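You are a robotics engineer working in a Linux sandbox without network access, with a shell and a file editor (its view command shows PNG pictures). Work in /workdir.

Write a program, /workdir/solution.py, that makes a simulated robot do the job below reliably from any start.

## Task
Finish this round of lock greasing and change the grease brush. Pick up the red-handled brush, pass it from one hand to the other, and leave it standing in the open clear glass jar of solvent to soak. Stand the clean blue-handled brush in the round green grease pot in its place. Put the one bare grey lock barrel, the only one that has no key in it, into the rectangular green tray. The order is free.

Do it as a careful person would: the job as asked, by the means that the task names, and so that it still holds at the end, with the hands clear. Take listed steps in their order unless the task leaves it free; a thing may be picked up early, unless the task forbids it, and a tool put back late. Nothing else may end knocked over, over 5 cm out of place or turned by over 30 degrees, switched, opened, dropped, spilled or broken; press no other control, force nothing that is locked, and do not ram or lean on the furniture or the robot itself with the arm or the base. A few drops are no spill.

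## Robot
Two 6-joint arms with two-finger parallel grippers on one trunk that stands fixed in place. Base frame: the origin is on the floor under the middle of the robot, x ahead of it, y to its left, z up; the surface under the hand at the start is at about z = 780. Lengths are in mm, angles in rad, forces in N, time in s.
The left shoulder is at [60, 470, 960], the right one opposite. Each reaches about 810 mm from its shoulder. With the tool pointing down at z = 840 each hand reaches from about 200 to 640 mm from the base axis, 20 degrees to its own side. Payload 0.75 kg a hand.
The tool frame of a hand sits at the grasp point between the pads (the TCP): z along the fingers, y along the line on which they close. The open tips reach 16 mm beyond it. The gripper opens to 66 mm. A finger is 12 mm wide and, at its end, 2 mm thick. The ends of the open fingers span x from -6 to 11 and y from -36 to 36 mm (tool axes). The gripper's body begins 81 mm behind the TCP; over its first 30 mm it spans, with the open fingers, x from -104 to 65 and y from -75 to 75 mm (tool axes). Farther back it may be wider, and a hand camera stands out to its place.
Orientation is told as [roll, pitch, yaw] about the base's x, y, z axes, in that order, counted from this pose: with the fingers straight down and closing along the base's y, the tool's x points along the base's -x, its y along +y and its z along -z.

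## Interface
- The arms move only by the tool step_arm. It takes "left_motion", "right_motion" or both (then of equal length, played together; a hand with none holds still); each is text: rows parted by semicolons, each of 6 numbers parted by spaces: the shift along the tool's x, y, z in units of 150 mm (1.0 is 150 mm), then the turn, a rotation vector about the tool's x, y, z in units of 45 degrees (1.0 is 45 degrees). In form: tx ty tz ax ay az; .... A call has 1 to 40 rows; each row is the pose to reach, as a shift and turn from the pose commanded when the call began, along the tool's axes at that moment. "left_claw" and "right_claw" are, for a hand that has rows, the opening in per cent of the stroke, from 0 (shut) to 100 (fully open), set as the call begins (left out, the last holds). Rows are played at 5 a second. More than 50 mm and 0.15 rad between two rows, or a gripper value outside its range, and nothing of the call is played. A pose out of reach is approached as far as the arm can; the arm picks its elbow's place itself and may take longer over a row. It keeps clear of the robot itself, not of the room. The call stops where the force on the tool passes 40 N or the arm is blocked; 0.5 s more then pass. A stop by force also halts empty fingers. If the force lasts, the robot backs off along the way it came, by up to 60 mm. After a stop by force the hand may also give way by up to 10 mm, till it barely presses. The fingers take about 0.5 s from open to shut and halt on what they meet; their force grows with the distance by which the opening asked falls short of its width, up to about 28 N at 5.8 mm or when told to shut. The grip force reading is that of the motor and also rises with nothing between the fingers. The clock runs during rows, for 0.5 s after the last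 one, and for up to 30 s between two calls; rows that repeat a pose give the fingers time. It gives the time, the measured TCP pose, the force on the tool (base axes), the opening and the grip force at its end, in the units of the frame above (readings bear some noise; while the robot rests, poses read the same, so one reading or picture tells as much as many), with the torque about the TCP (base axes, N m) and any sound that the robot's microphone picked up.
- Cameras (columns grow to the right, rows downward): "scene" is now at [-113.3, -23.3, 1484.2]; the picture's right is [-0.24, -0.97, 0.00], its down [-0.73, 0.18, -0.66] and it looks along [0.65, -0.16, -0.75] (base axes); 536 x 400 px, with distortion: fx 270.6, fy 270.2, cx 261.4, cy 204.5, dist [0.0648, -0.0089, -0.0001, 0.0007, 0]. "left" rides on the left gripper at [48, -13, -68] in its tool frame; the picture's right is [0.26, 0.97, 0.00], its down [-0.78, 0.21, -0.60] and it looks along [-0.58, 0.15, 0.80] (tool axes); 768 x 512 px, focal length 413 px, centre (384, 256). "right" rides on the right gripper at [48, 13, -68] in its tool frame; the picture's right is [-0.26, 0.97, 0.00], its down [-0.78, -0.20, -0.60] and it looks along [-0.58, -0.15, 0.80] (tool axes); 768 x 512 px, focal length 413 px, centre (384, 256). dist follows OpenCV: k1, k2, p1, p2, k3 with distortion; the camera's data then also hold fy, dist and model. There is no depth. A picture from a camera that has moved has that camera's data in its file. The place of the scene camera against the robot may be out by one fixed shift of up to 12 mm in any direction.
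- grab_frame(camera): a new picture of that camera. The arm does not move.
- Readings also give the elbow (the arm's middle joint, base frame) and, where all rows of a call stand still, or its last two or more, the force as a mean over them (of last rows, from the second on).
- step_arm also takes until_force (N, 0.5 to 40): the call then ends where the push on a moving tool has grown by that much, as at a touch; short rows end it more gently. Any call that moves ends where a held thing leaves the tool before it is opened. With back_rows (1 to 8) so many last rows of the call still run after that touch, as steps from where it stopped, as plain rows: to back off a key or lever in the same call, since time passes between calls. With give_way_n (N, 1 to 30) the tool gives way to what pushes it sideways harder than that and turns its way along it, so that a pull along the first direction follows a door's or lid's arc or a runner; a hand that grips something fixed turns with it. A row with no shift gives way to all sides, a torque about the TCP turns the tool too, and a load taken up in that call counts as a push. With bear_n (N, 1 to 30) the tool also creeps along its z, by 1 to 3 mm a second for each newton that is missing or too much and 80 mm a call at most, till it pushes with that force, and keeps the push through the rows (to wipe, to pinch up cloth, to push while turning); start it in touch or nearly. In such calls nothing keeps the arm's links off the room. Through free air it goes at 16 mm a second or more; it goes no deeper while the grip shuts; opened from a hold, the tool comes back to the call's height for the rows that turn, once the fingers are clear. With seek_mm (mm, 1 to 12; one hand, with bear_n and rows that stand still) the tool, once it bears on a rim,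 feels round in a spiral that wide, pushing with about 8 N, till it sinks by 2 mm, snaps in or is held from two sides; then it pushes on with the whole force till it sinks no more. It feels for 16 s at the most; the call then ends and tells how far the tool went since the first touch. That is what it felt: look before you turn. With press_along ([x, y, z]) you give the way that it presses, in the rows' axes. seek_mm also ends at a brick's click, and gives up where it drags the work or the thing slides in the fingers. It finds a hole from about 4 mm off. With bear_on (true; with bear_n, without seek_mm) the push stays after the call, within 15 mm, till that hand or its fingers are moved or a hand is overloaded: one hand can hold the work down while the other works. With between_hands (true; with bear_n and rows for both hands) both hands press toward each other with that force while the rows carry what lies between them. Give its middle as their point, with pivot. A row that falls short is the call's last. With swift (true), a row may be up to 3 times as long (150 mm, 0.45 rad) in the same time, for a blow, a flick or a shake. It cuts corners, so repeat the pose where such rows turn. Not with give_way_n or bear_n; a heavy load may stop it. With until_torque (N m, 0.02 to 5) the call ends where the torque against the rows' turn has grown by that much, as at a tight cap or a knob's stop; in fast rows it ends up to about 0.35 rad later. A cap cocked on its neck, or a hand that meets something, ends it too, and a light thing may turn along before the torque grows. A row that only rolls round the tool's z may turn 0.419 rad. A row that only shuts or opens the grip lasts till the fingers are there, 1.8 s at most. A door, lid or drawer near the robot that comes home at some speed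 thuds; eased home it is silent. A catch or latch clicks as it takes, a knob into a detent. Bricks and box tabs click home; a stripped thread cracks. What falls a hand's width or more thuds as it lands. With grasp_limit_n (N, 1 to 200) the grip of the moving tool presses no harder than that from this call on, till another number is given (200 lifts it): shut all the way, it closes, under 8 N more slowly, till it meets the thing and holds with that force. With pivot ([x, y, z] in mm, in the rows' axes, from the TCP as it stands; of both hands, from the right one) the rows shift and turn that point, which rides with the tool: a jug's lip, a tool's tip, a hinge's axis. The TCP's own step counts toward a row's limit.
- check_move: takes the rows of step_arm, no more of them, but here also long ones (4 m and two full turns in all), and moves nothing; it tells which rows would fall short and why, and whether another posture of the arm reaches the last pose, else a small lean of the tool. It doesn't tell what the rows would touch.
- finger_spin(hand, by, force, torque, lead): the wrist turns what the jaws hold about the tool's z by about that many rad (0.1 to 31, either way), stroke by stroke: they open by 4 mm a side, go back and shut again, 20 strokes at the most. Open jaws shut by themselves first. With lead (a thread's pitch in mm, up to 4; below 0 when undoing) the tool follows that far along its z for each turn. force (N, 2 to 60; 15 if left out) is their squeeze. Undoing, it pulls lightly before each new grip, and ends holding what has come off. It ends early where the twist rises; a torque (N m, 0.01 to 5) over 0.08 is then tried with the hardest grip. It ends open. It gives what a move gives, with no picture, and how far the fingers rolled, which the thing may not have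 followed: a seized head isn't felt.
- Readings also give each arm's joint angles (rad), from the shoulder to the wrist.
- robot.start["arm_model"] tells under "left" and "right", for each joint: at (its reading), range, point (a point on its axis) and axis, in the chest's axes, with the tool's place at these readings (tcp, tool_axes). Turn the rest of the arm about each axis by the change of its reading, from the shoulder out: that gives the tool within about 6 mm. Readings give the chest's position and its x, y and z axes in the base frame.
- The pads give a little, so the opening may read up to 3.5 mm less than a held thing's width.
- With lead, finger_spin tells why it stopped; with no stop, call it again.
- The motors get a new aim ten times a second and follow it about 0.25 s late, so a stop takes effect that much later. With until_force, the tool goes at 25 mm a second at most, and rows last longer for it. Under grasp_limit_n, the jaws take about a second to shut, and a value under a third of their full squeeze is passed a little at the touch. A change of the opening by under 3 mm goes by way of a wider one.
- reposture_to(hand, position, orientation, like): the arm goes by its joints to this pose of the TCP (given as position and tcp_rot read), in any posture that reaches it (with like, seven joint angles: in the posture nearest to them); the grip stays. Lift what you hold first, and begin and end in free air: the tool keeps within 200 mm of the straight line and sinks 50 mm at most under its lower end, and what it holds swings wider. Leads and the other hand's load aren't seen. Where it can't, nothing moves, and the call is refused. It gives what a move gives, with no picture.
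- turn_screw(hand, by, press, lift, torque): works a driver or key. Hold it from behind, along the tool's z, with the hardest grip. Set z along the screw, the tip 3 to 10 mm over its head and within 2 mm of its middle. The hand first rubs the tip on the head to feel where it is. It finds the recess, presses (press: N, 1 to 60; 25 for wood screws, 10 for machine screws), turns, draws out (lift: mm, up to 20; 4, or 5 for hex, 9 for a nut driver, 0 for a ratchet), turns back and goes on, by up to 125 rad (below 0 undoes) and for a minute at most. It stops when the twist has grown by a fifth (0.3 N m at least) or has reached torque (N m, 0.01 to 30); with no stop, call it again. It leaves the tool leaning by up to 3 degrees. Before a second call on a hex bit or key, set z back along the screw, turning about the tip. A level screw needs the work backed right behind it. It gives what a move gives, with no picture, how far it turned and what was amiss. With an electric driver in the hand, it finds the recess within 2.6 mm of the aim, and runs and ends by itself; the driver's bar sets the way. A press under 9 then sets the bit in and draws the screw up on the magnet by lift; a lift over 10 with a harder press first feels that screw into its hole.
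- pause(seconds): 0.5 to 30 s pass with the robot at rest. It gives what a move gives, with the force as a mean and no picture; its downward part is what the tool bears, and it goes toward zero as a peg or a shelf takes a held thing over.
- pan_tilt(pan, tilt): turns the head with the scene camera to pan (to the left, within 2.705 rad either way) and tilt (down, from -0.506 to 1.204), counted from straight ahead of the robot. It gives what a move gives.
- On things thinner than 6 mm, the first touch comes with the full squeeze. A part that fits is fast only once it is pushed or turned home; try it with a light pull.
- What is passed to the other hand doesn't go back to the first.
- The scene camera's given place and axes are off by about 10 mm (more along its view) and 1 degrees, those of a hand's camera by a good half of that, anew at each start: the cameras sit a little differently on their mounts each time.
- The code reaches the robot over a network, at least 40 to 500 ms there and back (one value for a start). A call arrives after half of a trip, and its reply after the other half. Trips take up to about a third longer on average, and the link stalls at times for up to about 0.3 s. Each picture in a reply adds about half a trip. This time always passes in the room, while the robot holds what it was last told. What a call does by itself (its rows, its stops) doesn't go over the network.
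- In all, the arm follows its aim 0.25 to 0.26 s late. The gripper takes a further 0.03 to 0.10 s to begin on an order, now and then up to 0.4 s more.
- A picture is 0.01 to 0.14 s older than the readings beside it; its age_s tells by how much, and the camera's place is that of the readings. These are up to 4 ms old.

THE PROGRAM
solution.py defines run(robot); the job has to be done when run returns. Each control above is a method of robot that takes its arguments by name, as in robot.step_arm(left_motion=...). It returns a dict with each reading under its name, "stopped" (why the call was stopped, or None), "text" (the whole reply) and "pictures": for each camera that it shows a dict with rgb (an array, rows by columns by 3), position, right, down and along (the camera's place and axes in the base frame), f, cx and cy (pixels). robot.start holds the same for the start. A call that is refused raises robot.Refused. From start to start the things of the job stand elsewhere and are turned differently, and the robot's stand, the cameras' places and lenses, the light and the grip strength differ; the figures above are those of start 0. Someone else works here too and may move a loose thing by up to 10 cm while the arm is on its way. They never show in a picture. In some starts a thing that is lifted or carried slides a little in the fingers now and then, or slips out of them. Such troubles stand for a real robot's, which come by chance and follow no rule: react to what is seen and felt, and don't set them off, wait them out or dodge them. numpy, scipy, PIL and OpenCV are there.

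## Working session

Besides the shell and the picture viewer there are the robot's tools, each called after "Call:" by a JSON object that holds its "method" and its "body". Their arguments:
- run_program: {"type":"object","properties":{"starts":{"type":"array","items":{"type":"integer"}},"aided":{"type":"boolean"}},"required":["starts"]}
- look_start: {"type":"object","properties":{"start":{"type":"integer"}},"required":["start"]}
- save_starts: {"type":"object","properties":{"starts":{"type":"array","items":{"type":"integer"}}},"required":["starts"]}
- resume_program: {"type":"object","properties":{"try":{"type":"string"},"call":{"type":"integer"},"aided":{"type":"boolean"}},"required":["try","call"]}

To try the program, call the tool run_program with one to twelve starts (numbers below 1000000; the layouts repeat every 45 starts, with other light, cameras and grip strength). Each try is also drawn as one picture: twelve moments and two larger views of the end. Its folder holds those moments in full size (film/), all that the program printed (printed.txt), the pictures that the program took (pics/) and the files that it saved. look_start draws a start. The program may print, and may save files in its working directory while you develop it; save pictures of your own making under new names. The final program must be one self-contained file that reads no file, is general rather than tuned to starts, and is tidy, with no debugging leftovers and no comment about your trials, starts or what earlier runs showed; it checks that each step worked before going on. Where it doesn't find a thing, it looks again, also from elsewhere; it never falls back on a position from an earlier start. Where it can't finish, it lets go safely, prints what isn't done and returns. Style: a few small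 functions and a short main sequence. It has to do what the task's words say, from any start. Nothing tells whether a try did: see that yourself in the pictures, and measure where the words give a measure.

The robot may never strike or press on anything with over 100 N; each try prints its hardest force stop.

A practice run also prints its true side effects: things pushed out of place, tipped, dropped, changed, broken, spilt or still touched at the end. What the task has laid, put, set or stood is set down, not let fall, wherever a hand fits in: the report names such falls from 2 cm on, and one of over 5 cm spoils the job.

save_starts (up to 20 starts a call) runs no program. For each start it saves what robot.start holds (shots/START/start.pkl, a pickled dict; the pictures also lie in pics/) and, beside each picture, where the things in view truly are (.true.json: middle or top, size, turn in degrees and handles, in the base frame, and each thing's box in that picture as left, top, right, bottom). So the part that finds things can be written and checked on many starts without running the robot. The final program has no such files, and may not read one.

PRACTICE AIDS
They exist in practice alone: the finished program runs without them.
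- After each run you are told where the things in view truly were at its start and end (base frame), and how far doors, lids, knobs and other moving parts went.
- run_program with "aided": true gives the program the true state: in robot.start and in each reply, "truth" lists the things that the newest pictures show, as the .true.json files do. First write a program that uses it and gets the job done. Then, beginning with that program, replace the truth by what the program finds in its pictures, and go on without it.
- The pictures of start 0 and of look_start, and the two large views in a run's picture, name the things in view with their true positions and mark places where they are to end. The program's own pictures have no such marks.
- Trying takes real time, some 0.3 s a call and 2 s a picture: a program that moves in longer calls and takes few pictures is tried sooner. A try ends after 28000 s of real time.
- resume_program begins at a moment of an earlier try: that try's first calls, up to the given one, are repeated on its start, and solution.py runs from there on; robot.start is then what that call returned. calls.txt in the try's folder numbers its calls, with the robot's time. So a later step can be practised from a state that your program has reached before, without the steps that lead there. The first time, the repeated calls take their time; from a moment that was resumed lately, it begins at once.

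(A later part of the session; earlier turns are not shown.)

```bash
cd /workdir/dev; cat build.sh; cat src/a_head.py src/b_vision.py
```

```text
#!/bin/sh
cd /workdir/dev; cat src/*.py > sol.py
if [ "$1" = final ]; then cp sol.py ../solution.py; else cat sol.py wrap.py $1 > ../solution.py; fi
python3 -c "import ast;ast.parse(open('/workdir/solution.py').read())"; wc -l sol.py
"""Change the grease brush and put the bare lock barrel into the green tray.

Lengths are in mm and poses are 4 x 4 matrices in the base frame. The hand cameras
survey the bench, which also calibrates the soft arms. Each thing is looked at again
just before it is touched, and each result is checked in new pictures.
"""
import itertools

import cv2
import numpy as np
from numpy.linalg import inv, norm
from scipy.optimize import least_squares
from scipy.spatial.transform import Rotation

BENCH = 780.0
AHEAD, LEFT, UP = np.eye(3)

# The things. A brush's pose lies at its bristle tip, with x pointing out of the bristles.
BRUSH_LENGTH, HANDLE_LENGTH = 261, 213
BRUSHES = ("red brush", "blue brush")
THINGS = BRUSHES + ("jar", "pot", "tray", "barrel")
HEIGHT = {"jar": 82, "pot": 66, "tray": 35}
RADIUS = {"jar": 40, "pot": 43}
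MOUTH = {"jar": 29, "pot": 38}
TRAY_HALF = np.array([70, 50])

# The arms.
UPPER_ARM, ELBOW_BEND, FOREARM, HAND = 305.85, 0.196, 300.0, 199.7
JOINT_LOW = np.array([-1.0, -1.7, 0.52, -2.9, 0.3, -2.95])
JOINT_HIGH = np.array([2.0, 1.2, 2.9, 2.9, 2.12, 2.95])
# Likely errors: joint offsets, shoulder shift, camera shift and camera turn.
ERROR_SIZE = np.r_[np.radians([1, 0.5, 0.7, 3, 1.5, 2]), [2.5] * 3, [3] * 3, np.radians([0.4] * 3)]


class Trouble(Exception):
    """A step did not work out."""


# ---------------------------------------------------------------- geometry

def shift(offset):
    pose = np.eye(4)
    pose[:3, 3] = offset
    return pose


def turn(axis, angle):
    """The pose that turns by `angle` rad about the axis "x", "y" or "z"."""
    i, j = {"x": (1, 2), "y": (2, 0), "z": (0, 1)}[axis]
    pose = np.eye(4)
    pose[i, i] = pose[j, j] = np.cos(angle)
    pose[j, i] = np.sin(angle)
    pose[i, j] = -pose[j, i]
    return pose


def pose_of(position, rotation):
    pose = shift(position)
    pose[:3, :3] = rotation.as_matrix()
    return pose


def unit(vector):
    return vector / norm(vector)


def frame(position, x, z):
    """The pose with this x axis whose z axis comes nearest to `z`."""
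    pose, y = shift(position), unit(np.cross(z, x))
    pose[:3, :3] = np.c_[unit(x), y, np.cross(unit(x), y)]
    return pose


def apply(pose, points):
    return np.asarray(points) @ pose[:3, :3].T + pose[:3, 3]


def rotvec(pose):
    return Rotation.from_matrix(pose[:3, :3]).as_rotvec()


def distance(a, b):
    return norm(a[:3, 3] - b[:3, 3])


def camera_pose(picture):
    axes = np.c_[picture["right"], picture["down"], picture["along"]]
    return pose_of(picture["position"], Rotation.from_matrix(axes))


DOWN = turn("y", np.pi)


class Kinematics:
    """One arm's geometry, as its motors read it and as it truly is."""

    def __init__(self, name, start):
        self.name, self.side = name, 1 if name == "right" else -1
        self.shoulder = np.array([60.0, -470.0 * self.side, 960.0])
        self.mount = inv(self.pose_in(start)) @ camera_pose(start["pictures"][name])
        self.error = np.zeros(len(ERROR_SIZE))

    def pose_in(self, reply):
        rotation = Rotation.from_euler("xyz", reply[self.name + "_tcp_rot"])
        return pose_of(reply[self.name + "_position"], rotation) @ DOWN

    def elbow(self, q):
        upper = shift(self.shoulder) @ turn("z", self.side * q[0]) @ turn("y", q[1] + ELBOW_BEND)
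        return upper @ shift(UPPER_ARM * UP) @ turn("y", q[2] - ELBOW_BEND)

    def read_pose(self, q):
        wrist = turn("z", self.side * q[3]) @ turn("y", q[4]) @ turn("z", self.side * q[5])
        return self.elbow(q) @ shift(FOREARM * UP) @ wrist @ shift(HAND * UP)

    def read_joints(self, pose):
        x, y, z = wrist = apply(pose, -HAND * UP) - self.shoulder
        span = min(norm(wrist), UPPER_ARM + FOREARM - 0.01)
        heading, slope = np.arctan2(y, x), np.arctan2(np.hypot(x, y), z)
        upper = slope - np.arccos((UPPER_ARM**2 + span**2 - FOREARM**2) / (2 * UPPER_ARM * span))
        fore = slope + np.arccos((FOREARM**2 + span**2 - UPPER_ARM**2) / (2 * FOREARM * span))
        m = turn("y", -fore) @ turn("z", -heading) @ pose
        return np.array([self.side * heading, upper - ELBOW_BEND, fore - upper + ELBOW_BEND,
                         self.side * np.arctan2(m[1, 2], m[0, 2]), np.arccos(np.clip(m[2, 2], -1, 1)),
                         self.side * np.arctan2(m[2, 1], -m[2, 0])])

    def true_pose(self, q):
        return shift(self.error[6:9]) @ self.read_pose(q + self.error[:6])

    def true_camera(self, q):
        twist = pose_of([0, 0, 0], Rotation.from_rotvec(self.error[12:]))
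        return self.true_pose(q) @ shift(self.error[9:12]) @ self.mount @ twist

    def joints_for(self, pose):
        """The joint readings that truly put the tool at `pose`."""
        return self.read_joints(shift(-self.error[6:9]) @ pose) - self.error[:6]

    def reaches(self, *poses):
        """Whether the arm reaches all the poses in one and the same posture."""
        q = np.array([self.joints_for(pose) for pose in poses])
        return np.all((JOINT_LOW < q) & (q < JOINT_HIGH)) and np.ptp(q, axis=0).max() < 1.2


# ---------------------------------------------------------------- seeing

MAP_CORNER, MAP_SIZE = np.array([200, -600]), np.array([640, 1200])


def opened(mask, size):
    disc = cv2.getStructuringElement(cv2.MORPH_ELLIPSE, (size, size))
    return cv2.morphologyEx(mask.astype(np.uint8), cv2.MORPH_OPEN, disc)


def grown(mask, size):
    return cv2.dilate(mask.astype(np.uint8), np.ones((size, size))) > 0


def patches(mask, least_area):
    _, labels, stats, _ = cv2.connectedComponentsWithStats(mask.astype(np.uint8))
    return [labels == label for label in 1 + np.flatnonzero(stats[1:, cv2.CC_STAT_AREA] > least_area)]


def silhouettes(mask, content=False):
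    """Fill the convex hull of each large patch in the mask; patches joined by `content` are one."""
    mask, filled = opened(mask, 3), np.zeros(mask.shape, np.uint8)
    for patch in patches(grown(mask | content, 11), 700):
        if np.sum(mask * patch) > 250:
            cv2.fillConvexPoly(filled, cv2.convexHull(cv2.findNonZero(mask * patch)), 1)
    return filled > 0


def colour_masks(rgb):
    """Sort the pixels by colour, with the bench as white. The black robot hides what is behind it."""
    image = cv2.GaussianBlur(rgb.astype(np.float32), (0, 0), 0.8)
    level = image.sum(axis=2)
    low, high = np.percentile(level[level > 0.7 * np.percentile(level, 98)], [30, 80])
    image /= np.median(image[(low <= level) & (level <= high)], axis=0)
    hue, sat, val = cv2.split(cv2.cvtColor(image, cv2.COLOR_RGB2HSV))

    def tint(middle, spread, least_sat, least_val):
        return (abs((hue - middle + 180) % 360 - 180) < spread) & (sat > least_sat) & (val > least_val)

    red, blue, bristles = tint(354, 14, 0.4, 0.35), tint(225, 12, 0.4, 0.3), tint(40, 14, 0.2, 0.55)
    black = (val < 0.33) & (sat * val < 0.045)
    seen = np.ones(val.shape, bool)
    for patch in patches(opened(black, 5), 6000):
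        seen &= ~grown(patch, 7) | red | blue
    steel = tint(212, 35, 0.07, 0.2) & ~grown(opened(blue & (sat > 0.5), 3), 7)
    steel = ~grown(~grown(opened(steel, 3), 5), 5)
    grease = tint(45, 25, 0.35, 0.05) & (val < 0.55)
    masks = {"red brush": red, "blue brush": blue, "bristles": bristles, "yellow": tint(52, 14, 0.27, 0.55),
             "pot": silhouettes(tint(90, 22, 0.25, 0.1), grease), "tray": silhouettes(tint(150, 18, 0.27, 0.1)),
             "steel": steel, "metal": steel | black & (val < 0.25),
             "bench": (sat < 0.25) & (val > 0.5) & ~steel & ~bristles, "seen": seen}
    return {name: mask & seen for name, mask in masks.items()}


class Shot:
    """A hand camera's picture and the place from which it was taken."""

    def __init__(self, arm, picture):
        self.arm, self.rgb, self.masks = arm, picture["rgb"], colour_masks(picture["rgb"])
        self.lens = np.array([[picture["f"], 0, picture["cx"]], [0, picture["f"], picture["cy"]], [0, 0, 1]])
        self.joints = arm.read_joints(camera_pose(picture) @ inv(arm.mount))
        self.camera = arm.true_camera(self.joints)

    def plan_view(self, image, z, step=1):
        """The image as a map of the level plane at height z, with `step` mm a pixel."""
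        plane = np.array([[step, 0, MAP_CORNER[0]], [0, step, MAP_CORNER[1]], [0, 0, z], [0, 0, 1]])
        warp = self.lens @ inv(self.camera)[:3] @ plane
        columns, rows = MAP_SIZE // step
        in_front = warp[2, 0] * np.arange(columns) + warp[2, 1] * np.arange(rows)[:, None] + warp[2, 2] > 0
        flags = cv2.INTER_LINEAR | cv2.WARP_INVERSE_MAP
        return cv2.warpPerspective(image.astype(np.float32), warp, (columns, rows), flags=flags) * in_front

    def sample(self, name, points):
        """Whether each point shows in the mask of this name."""
        pixels = apply(inv(self.camera), points) @ self.lens.T
        u, v = np.rint(pixels[:, :2] / np.maximum(pixels[:, 2:], 1)).astype(int).T
        rows, columns = self.masks[name].shape
        inside = (pixels[:, 2] > 1) & (0 <= u) & (u < columns) & (0 <= v) & (v < rows)
        return inside & self.masks[name][v * inside, u * inside]


def specks(shot):
    """The small stains on the bench: their places, and a pattern of each one's surroundings."""
    def blur(image, sigma):
        return cv2.GaussianBlur(image, (0, 0), sigma)

    grey = np.log(shot.rgb.astype(np.float32) @ np.float32([0.2, 0.3, 0.5]) + 8)
    smooth, box = blur(grey, 1), np.ones((13, 13))
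    ground = cv2.morphologyEx(smooth, cv2.MORPH_CLOSE, np.ones((9, 9)))
    top = cv2.dilate(ground, box)
    plain = (top - cv2.erode(smooth, box) < 0.3) & (top - cv2.erode(ground, box) < 0.07)
    plain = shot.plan_view(plain & (smooth > np.percentile(smooth, 90) - 0.45), BENCH)
    flat = shot.plan_view(grey, BENCH) * plain
    wide, fine = (blur(flat, sigma) / (blur(plain, sigma) + 1e-6) for sigma in (3.5, 1))
    dark = (wide - fine) * (plain > 0.99)
    peaks = (dark == cv2.dilate(dark, np.ones((9, 9)))) & (dark > 0.005) & ~grown(plain < 0.99, 5)
    spots = np.argwhere(peaks)[np.argsort(-dark[peaks])[:200], ::-1]
    soft = np.pad(np.tanh(blur(dark, 1.5) / 0.004), 24)
    patterns = np.reshape([soft[y:y + 49:2, x:x + 49:2] for x, y in spots], (-1, 25, 25))
    patterns[:, 10:15, 10:15] = 0
    patterns = patterns.reshape(-1, 625)
    places = np.c_[spots + MAP_CORNER, np.full(len(spots), BENCH)]
    return places, patterns / (norm(patterns, axis=1, keepdims=True) + 1e-9)


def shared_specks(shots):
    """For each speck that two shots show: the two shots' numbers and their rays to it."""
    found = [specks(shot) for shot in shots]
    for i, j in itertools.combinations([k for k in range(len(shots)) if len(found[k][0])], 2):
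        likeness = found[i][1] @ found[j][1].T * (norm(found[i][0][:, None] - found[j][0], axis=2) < 90)
        for a in np.argsort(-likeness.max(axis=1))[:25]:
            b = likeness[a].argmax()
            if likeness[a, b] > 0.42 and likeness[:, b].argmax() == a:
                yield (i, j), [apply(inv(shots[k].camera), found[k][0][n]) for k, n in ((i, a), (j, b))]


def calibrate(arms, shots):
    """Fit the arms' errors so that all shots agree on the bench's specks; tell how many do."""
    matches = list(shared_specks(shots))
    if not matches:
        return 0
    pairs, rays = map(np.array, zip(*matches))

    def gaps(errors):
        for arm, error in zip(arms, errors.reshape(2, -1)):
            arm.error = error * ERROR_SIZE
        for shot in shots:
            shot.camera = shot.arm.true_camera(shot.joints)
        cameras = np.array([shot.camera for shot in shots])[pairs]
        along = np.einsum("nkij,nkj->nki", cameras[..., :3, :3], rays)
        hits = cameras[..., :2, 3] + along[..., :2] * (BENCH - cameras[..., 2:3, 3]) / along[..., 2:]
        return hits[:, 0] - hits[:, 1]

    errors = np.concatenate([arm.error / ERROR_SIZE for arm in arms])
    for tolerance in (10, 10, 10, 2, 2, 2):
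        weights = 0.4 / np.hypot(tolerance, norm(gaps(errors), axis=1, keepdims=True))
        errors = least_squares(lambda e: np.r_[(gaps(e) * weights).ravel(), e], errors, max_nfev=2).x
    return np.sum(norm(gaps(errors), axis=1) < 2)


def share(shots, name, z, step):
    """Maps of the plane at height z: the share of each spot's views that show the mask, and how sure that is."""
    hits, views = (sum(shot.plan_view(shot.masks[key], z, step) for shot in shots) for key in (name, "seen"))
    return hits / (views + 1e-6), views / (views + 0.02 * len(shots))


def agreement(votes, sure, area):
    """At each spot, the mean vote over the area around it, as far as that is seen; low if it is not."""
    agreed, seen = (cv2.filter2D(image, -1, area / area.sum(), borderType=cv2.BORDER_CONSTANT)
                    for image in (votes * sure, sure))
    return (agreed + 0.4 * np.maximum(0.6 - seen, 0)) / np.maximum(0.1 + 0.9 * seen, 0.64)


def template(name, x, y):
    """How a thing looks from above, in its own axes: (mask, whether it shows, at what height, where)."""
    radius = np.hypot(x, y)
    if name == "jar":
        off_band = abs(radius - 32)
        return [("yellow", True, 67, off_band < 1.2), ("yellow", False, 67, abs(off_band - 9) < 2)]
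    if name == "pot":
        return [("pot", True, 0, radius < 40), ("pot", True, HEIGHT[name], radius < RADIUS[name])]
    if name == "tray":
        margin = np.minimum(TRAY_HALF[0] - abs(x), TRAY_HALF[1] - abs(y))
        return [("tray", True, 0, margin > 9), ("tray", True, HEIGHT[name], margin > 0)]
    gap = np.maximum(abs(x) - 16.5, abs(y) - 6.5)
    keyless = [("metal", False, 6, (abs(x - end) < 11) & (abs(y) < 7)) for end in (-32, 32)]
    return [("steel", True, 6, gap < 0), ("metal", False, 6, abs(gap - 5) < 3)] + keyless


def find_shape(shots, name, near=None):
    """The best match for the jar, pot, tray or barrel, anywhere or `near` a pose: (score up to 1, pose)."""
    step = 1 if name in RADIUS else 2
    y, x = np.mgrid[-45:46, -45:46] * step
    span = [[0, 0], MAP_SIZE] if near is None else near[:2, 3] - MAP_CORNER + [[-180], [180]]
    low, high = np.clip(span, 0, MAP_SIZE).astype(int) // step
    maps = [np.array(share(shots, mask, BENCH + height, step))[:, low[1]:high[1], low[0]:high[0]]
            for mask, _, height, _ in template(name, x, y)]
    matches = []
    for yaw in [0] if name in RADIUS else np.radians(np.arange(0, 180, 5)):
        layers = template(name, x * np.cos(yaw) + y * np.sin(yaw), y * np.cos(yaw) - x * np.sin(yaw))
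        scores = np.prod([agreement(votes if shows else 1 - votes, sure, area)
                          for (votes, sure), (_, shows, _, area) in zip(maps, layers)], axis=0)
        _, score, _, spot = cv2.minMaxLoc(scores)
        place = [*(MAP_CORNER + step * (low + spot)), BENCH + (6 if name == "barrel" else 0)]
        matches.append((score, shift(place) @ turn("z", yaw)))
    return max(matches, key=lambda match: match[0])


def map_points(mask, z, step):
    spots = np.argwhere(mask)[:, ::-1] * step + MAP_CORNER
    return np.c_[spots, np.full(len(spots), z)]


def find_free_spots(shots):
    """Places with bare bench all around."""
    return map_points(~grown(share(shots, "bench", BENCH, 4)[0] < 0.5, 19)[::6, ::6], BENCH, 24)


def find_clutter(shots):
    """Points that fill whatever stands on the bench: columns past which no shot sees the bench."""
    bench = opened(share(shots, "bench", BENCH, 12)[0] > 0.8, 9)
    solid, points = cv2.fillConvexPoly(bench, cv2.convexHull(cv2.findNonZero(bench)), 1) > 0, []
    for z in BENCH + np.arange(0, 200, 18):
        clear, sure = share(shots, "bench", z, 12)
        solid &= (clear < 0.1) & (sure > 0.7)
        points.append(map_points(opened(solid, 3), z, 12))
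    return np.vstack(points[1:])


def streaks(shot, name):
    """The longest thin streaks of a colour, each as a pose at the camera: x aims at it, y is square to it."""
    mask = shot.masks[name] & ~grown(opened(shot.masks[name], 31), 5)
    for _ in range(2):
        lines = cv2.HoughLines(mask.astype(np.uint8), 2, np.pi / 360, 80)
        if lines is None:
            return
        (offset, angle), pixels = lines[0, 0], np.argwhere(mask)[:, ::-1]
        pixels = pixels[abs(pixels @ [np.cos(angle), np.sin(angle)] - offset) < 16]
        mask[pixels[:, 1], pixels[:, 0]] = False
        du, dv, u, v = cv2.fitLine(pixels.astype(np.float32), cv2.DIST_HUBER, 6, 0.01, 0.001).ravel()
        to_ray = shot.camera[:3, :3] @ inv(shot.lens)
        yield frame(shot.camera[:3, 3], to_ray @ [u, v, 1], to_ray @ [du, dv, 0])


def brush_on_line(shots, name, line):
    """Slide a brush along the x axis of `line` to where it fits the shots: (score up to 1, pose)."""
    along, from_butt = np.arange(-330, 331), np.arange(-20, BRUSH_LENGTH)

    def count(mask, aside=0):
        points = apply(line, np.outer(along, AHEAD) + aside * LEFT)
        return sum(shot.sample(mask, points) for shot in shots)

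    views, coloured = count("seen"), count(name)
    on_handle = (0 <= from_butt) & (from_butt < HANDLE_LENGTH)
    clues = [(2 * coloured - views - count(name, 9) - count(name, -9), on_handle * (1.4 - 0.8 * from_butt / HANDLE_LENGTH)),
             (-coloured, 2 * ~on_handle),
             (count("bristles") - count("bench") / 2, 2 * (from_butt > BRUSH_LENGTH - 22))]
    scores = sum(np.correlate(votes / np.maximum(views + 0.02 * len(shots), 1), weights) for votes, weights in clues)
    return scores.max() / BRUSH_LENGTH, line @ shift(AHEAD * along[scores.argmax() + len(from_butt) - 1])


def find_brush(shots, name, plane=None, pointing=None):
    """The best match for a brush: (score up to 1, pose).

    Its line is where the planes through two streaks meet, or one of them and the x-z
    plane of `plane` (the bench, if left out). `pointing` is roughly its bristles' way.
    """
    plane = frame((BENCH + 4) * UP, AHEAD, LEFT) if plane is None else plane
    sheets = [sheet for shot in shots for sheet in streaks(shot, name)]
    matches = [(0, None)]
    for sheet, other in itertools.combinations(sheets + [plane], 2):
        (eye, ray), normal = sheet[:3, [3, 0]].T, other[:3, 1]
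        axis = np.cross(sheet[:3, 1], normal)
        depth = (other[:3, 3] - eye) @ normal / (ray @ normal) if abs(ray @ normal) > 0.2 else 0
        for way in (axis, -axis):
            if 60 < depth < 900 and (pointing is None or way @ pointing > 0):
                matches.append(brush_on_line(shots, name, frame(eye + depth * ray, way, ray)))
    return max(matches, key=lambda match: match[0])
```

```bash
cd /workdir/dev; cat src/c_arm.py src/d_plan.py
```

```text
# ---------------------------------------------------------------- moving

OPEN, EMPTY = 66, 0.7
PINCH = np.array([2.5, 0, 10])  # where a thing sits between the fingertips, in the tool's axes
HAND_BOXES = np.array([[[-28, -76, -115], [32, 76, -72]], [[30, -26, -115], [65, 26, -58]],
                       [[-104, -26, -150], [0, 26, -83]], [[-37, -37, -235], [37, 37, -115]]])
FOREARM_BOX = np.array([[[-40, -40, 0], [40, 40, FOREARM]]])
BRUSH_BOX = np.array([[[-BRUSH_LENGTH, -4, -4], [0, 4, 4]]])
BARREL_BOX = np.array([[[-16, -5, -5], [16, 5, 5]]])


def finger_boxes(opening):
    """The tapering fingers and the gap between them, as a stack of slices."""
    slices = [(z, 0.33 * (21 - z)) for z in range(16, -72, -11)]
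    return np.array([[[-3 - taper, -opening / 2 - 2 - taper, z - 11], [8.5 + taper, opening / 2 + 2 + taper, z]]
                     for z, taper in slices])


def box_points(pose, boxes, per_edge):
    grid = np.array(list(itertools.product(np.linspace(0, 1, per_edge), repeat=3)))[:, None]
    return apply(pose, (boxes[:, 0] + grid * (boxes[:, 1] - boxes[:, 0])).reshape(-1, 3))


def box_gap(pose, boxes, cloud):
    """The distance from the boxes to the nearest point of the cloud, up to 40."""
    local = apply(inv(pose), cloud)
    local = local[np.all((local > boxes.min(axis=(0, 1)) - 40) & (local < boxes.max(axis=(0, 1)) + 40), axis=1), None]
    return norm(np.maximum(np.maximum(boxes[:, 0] - local, local - boxes[:, 1]), 0), axis=2).min(initial=40)


def raised(pose, height):
    return shift(height * UP) @ pose


def backed(pose, way):
    return pose @ shift(-way * UP)


def between(start, end, spacing):
    """Poses along the straight way to `end`, at most `spacing` mm and 0.12 rad apart."""
    change = inv(start) @ end
    count = 1 + int(max(distance(start, end) / spacing, norm(rotvec(change)) / 0.12))
    return [start @ pose_of(part * change[:3, 3], Rotation.from_rotvec(part * rotvec(change)))
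            for part in np.arange(1, count + 1) / count]


class Arm(Kinematics):
    """One arm with its gripper and camera. Its methods take true poses."""

    def __init__(self, robot, name):
        super().__init__(name, robot.start)
        self.robot = robot
        self.home = self.joints_for(shift([250, -400 * self.side, 1100]) @ DOWN)
        self.load, self.hold = None, None  # the thing in the fingers, and its pose in the tool's axes
        self.command = self.pose_in(robot.start)
        self.note(robot.start)

    def note(self, reply):
        self.reading, self.width = self.pose_in(reply), reply[self.name + "_width"]
        self.joints = self.read_joints(self.reading)

    @property
    def pose(self):
        return self.true_pose(self.joints)

    def parts(self, q, opening):
        """The arm's solid parts as (pose, boxes, whether they are meant to touch things)."""
        tool = self.true_pose(q)
        parts = [(self.elbow(q), FOREARM_BOX, False), (tool, HAND_BOXES, False), (tool, finger_boxes(opening), True)]
        if self.load:
            parts.append((tool @ self.hold, BRUSH_BOX if self.load in BRUSHES else BARREL_BOX, True))
        return parts

    def clearance(self, q, cloud, opening=None, working=False):
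        """The room left to the bench and the cloud. At work, the fingertips and the load may touch."""
        parts = self.parts(q, opening or (self.width if self.load else OPEN))
        heights = [box_points(pose, boxes, 2)[:, 2].min() - BENCH + 35 * (working and tip) for pose, boxes, tip in parts]
        return min(heights + [box_gap(pose, boxes, cloud) for pose, boxes, _ in parts[:3 if working else 4]])

    def look(self):
        return Shot(self, self.robot.grab_frame(camera=self.name)["pictures"][self.name])

    def play(self, commands, opening=None):
        """Send the poses as one call, and check that the arm got through them with its load."""
        rows = [np.r_[row[:3, 3] / 150, rotvec(row) / np.radians(45)] for row in inv(self.command) @ commands]
        order = {self.name + "_motion": ";".join(" ".join(f"{value:.6f}" for value in row) for row in rows)}
        if opening is not None:
            order[self.name + "_claw"] = 100 * min(opening / OPEN, 1)
        reply = self.robot.step_arm(**order)
        self.note(reply)
        stopped = reply["stopped"] or "as far as the arm can" in reply["text"]
        self.command = self.reading if stopped else commands[-1]
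        if self.load and self.width < EMPTY:
            lost, self.load = self.load, None
            raise Trouble(f"the {lost} slipped out of the {self.name} hand")
        if stopped:
            raise Trouble(f"the {self.name} arm was stopped")

    def follow(self, path):
        stops = [self.command] + [self.read_pose(q) for q in path + path[-1:]]
        commands = [pose for start, end in zip(stops, stops[1:]) for pose in between(start, end, 45)]
        for first in range(0, len(commands), 24):
            self.play(commands[first:first + 24], None if self.load else OPEN)

    def glide(self, pose, opening=None):
        self.play(between(self.command, self.read_pose(self.joints_for(pose)), 20), opening)

    def creep(self, pose):
        """Go on slowly to the pose, aiming past it by as much as the soft joints now trail their aim."""
        aim = self.read_pose(self.joints_for(pose)) @ inv(self.reading) @ self.command
        self.play(between(self.command, aim, max(5, distance(self.command, aim) / 12)))

    def press_down(self, pose, depths):
        """Sink by these depths below the pose until something holds the hand up; then ease off."""
        for depth in depths:
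            self.creep(raised(pose, -depth))
            shortfall = self.pose[2, 3] - pose[2, 3] + depth
            if shortfall > 2.5 and depth > depths[0]:
                self.play([raised(self.command, shortfall)])
                break
        if self.pose[2, 3] - pose[2, 3] > 14:
            raise Trouble(f"something is in the {self.name} hand's way")

    def grip(self, name, pose):
        """Shut the fingers on the thing that lies at `pose`, and check their width against it."""
        opening, local = self.width, inv(self.pose) @ pose
        if name in BRUSHES:
            local, width = frame(local[:3, 3] * [1, 0, 1], local[:3, 0] * [1, 0, 1], UP), 6.5
        else:
            width = 33 if abs(local[1, 0]) > 0.7 else 13
        self.play([self.command] * 3, opening=0)
        if not max(width - 6, EMPTY) < self.width < width + 3:
            self.release(opening)
            raise Trouble(f"the {self.name} hand missed the {name}")
        self.load, self.hold = name, local

    def release(self, opening):
        self.load = None
        for width in (self.width + 6, opening):
            self.play([self.command] * 2, opening=width)


# ---------------------------------------------------------------- ways to do things
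# Each of these yields options (cost, pose to come from, pose to work at, finger opening).

SURVEY = [((340, -220, 1060), 0, 0), ((360, -40, 1040), 0, 0), ((470, -70, 1010), -55, 50),
          ((470, -90, 1020), -90, 10), ((470, -220, 1020), 80, 0), ((490, -130, 1010), 150, 50)]


def turned(axis, degrees):
    return turn(axis, np.radians(degrees))


def survey_views(arm, view, aside):
    """A view (place, yaw, lean) of the right hand, mirrored for the left, or a higher one nearby."""
    place, yaw, lean = view
    for back, up in itertools.product(range(0, 121, 20), range(0, 121, 40)):
        position = (place + aside + [-back, -back, up]) * [1, arm.side, 1]
        pose = shift(position) @ turned("z", yaw * arm.side) @ turned("y", lean) @ DOWN
        yield (back + up) / 8, pose, pose, OPEN


def viewpoints(arm, target, best_way):
    """Poses that show the target between the open fingers, best seen along or against `best_way`."""
    for heading, lean, gap in itertools.product(range(-120, 121, 15), range(-20, 21, 10), (270, 330, 390, 450)):
        aimed = turned("z", heading) @ turned("y", -lean) @ DOWN
        pose = shift(target) @ aimed @ shift(-apply(arm.mount, gap * UP))
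        yield abs(gap - 390) / 10 - 60 * abs((pose @ arm.mount)[:3, 2] @ best_way), pose, pose, OPEN


def pinching(cost, pose, opening):
    """The option that brings the pinch point down to `pose`."""
    tool = pose @ shift(-PINCH)
    return cost, raised(tool, 30) @ shift([25, 0, -65]), tool, opening


def brush_grasps(brush, from_tip):
    level = frame(brush[:3, 3], brush[:3, 0], -UP)
    for slide, pitch, roll in itertools.product((0, -10, 10, -20), range(-30, 31, 6), (0, -6, 6)):
        pose = level @ shift(-(from_tip + slide) * AHEAD) @ turned("x", roll) @ turned("y", pitch)
        yield pinching(abs(slide) + abs(pitch) + 3 * abs(roll), pose, 32)


def barrel_grasps(barrel):
    """By its sides, or from end to end."""
    for spin, pitch, roll in itertools.product(range(0, 360, 90), range(-35, 36, 5), (0, -5, 5, -10, 10)):
        by_ends = spin % 180 > 0
        pose = barrel @ turned("z", spin) @ DOWN @ turned("x", roll) @ turned("y", pitch)
        yield pinching(10 * by_ends + abs(pitch) + (4 if by_ends else 2) * abs(roll), pose, 52 if by_ends else 36)


def set_downs(arm, spots, lifts):
    """Bring the load down on one of the (cost, place) spots, or to a lift above it."""
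    for (cost, spot), lift, lean, spin in itertools.product(spots, lifts, range(0, 51, 5), range(0, 360, 45)):
        x, y, _ = spot - arm.shoulder
        leaning = turn("z", np.arctan2(y, x)) @ turned("y", -lean) @ turned("z", spin)
        option = pinching(cost + lean + 3 * lift, shift(spot + (8 + lift) * UP) @ leaning @ DOWN, arm.width + 8)
        yield option[0] + 10 * abs((option[2] @ arm.hold)[2, 0]), *option[1:]


def tray_spots(tray):
    return [((abs(x) + abs(y)) / 4, apply(tray, [x, y, 3])) for x in range(-42, 43, 14) for y in range(-24, 25, 12)]


def takings(giver_pose, hold):
    """Take the brush from across the giving hand, nearer to the end of its handle."""
    level = frame(hold[:3, 3], hold[:3, 0], UP)
    from_tip = (hold[:3, 3] - PINCH) @ hold[:3, 0]
    for gap, angle in itertools.product((50, 60), range(120, 241, 15)):
        pose = giver_pose @ level @ shift(-(from_tip + gap) * AHEAD) @ turned("x", angle) @ shift([-PINCH[0], 0, -4])
        yield abs(from_tip + gap - 160) / 3 - abs(angle - 180) / 6, backed(pose, 100), pose, OPEN


def offerings(giver, taker):
    """Hold the brush out level between the arms, where the other hand can take it."""
    for x, y, z, heading in itertools.product((400, 340), (-60, 0, -120), (930, 980, 1030), range(0, 360, 30)):
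        axis = turned("z", heading)[:3, 0]
        across = np.cross(UP, axis) * np.sign(axis[0]) * giver.side
        pose = frame([x, y, z], axis, np.sqrt(3) * across - UP)
        if any(taker.reaches(near, at) for _, near, at, _ in takings(pose, giver.hold)):
            yield (400 - x + abs(y + 60) + z - 930) / 10 + 20 * abs(axis[1]), pose, pose, OPEN


def standings(hold, vessel, place):
    """Stand the brush steeply against the rim, coming down through the middle of the mouth."""
    lean = 8
    off_middle = MOUTH[vessel] - 7 - HEIGHT[vessel] * np.tan(np.radians(lean))
    for heading in range(-120, 121, 10):
        brush = shift(place[:3, 3] + 4 * UP) @ turned("z", heading)
        near, at = (brush @ shift(offset) @ turned("y", 90 + lean) @ inv(hold)
                    for offset in ((HEIGHT[vessel] + 45) * UP, off_middle * AHEAD))
        yield abs(heading) / 4, near, at, OPEN


def outline(name, pose):
    """Points on a thing, to keep clear of."""
    if name in BRUSHES:
        return apply(pose, np.outer(np.arange(-BRUSH_LENGTH, 1, 9), AHEAD))
    if name == "barrel":
        return box_points(pose, BARREL_BOX, 2)
    angles = np.linspace(0, 2 * np.pi, 64, endpoint=False)
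    ring = np.c_[np.cos(angles), np.sin(angles)]
    ring = ring * RADIUS[name] if name in RADIUS else ring / abs(ring).max(axis=1, keepdims=True) * (TRAY_HALF - 3)
    return apply(pose, [[x, y, z] for x, y in ring for z in range(HEIGHT[name], 0, -20)])
```

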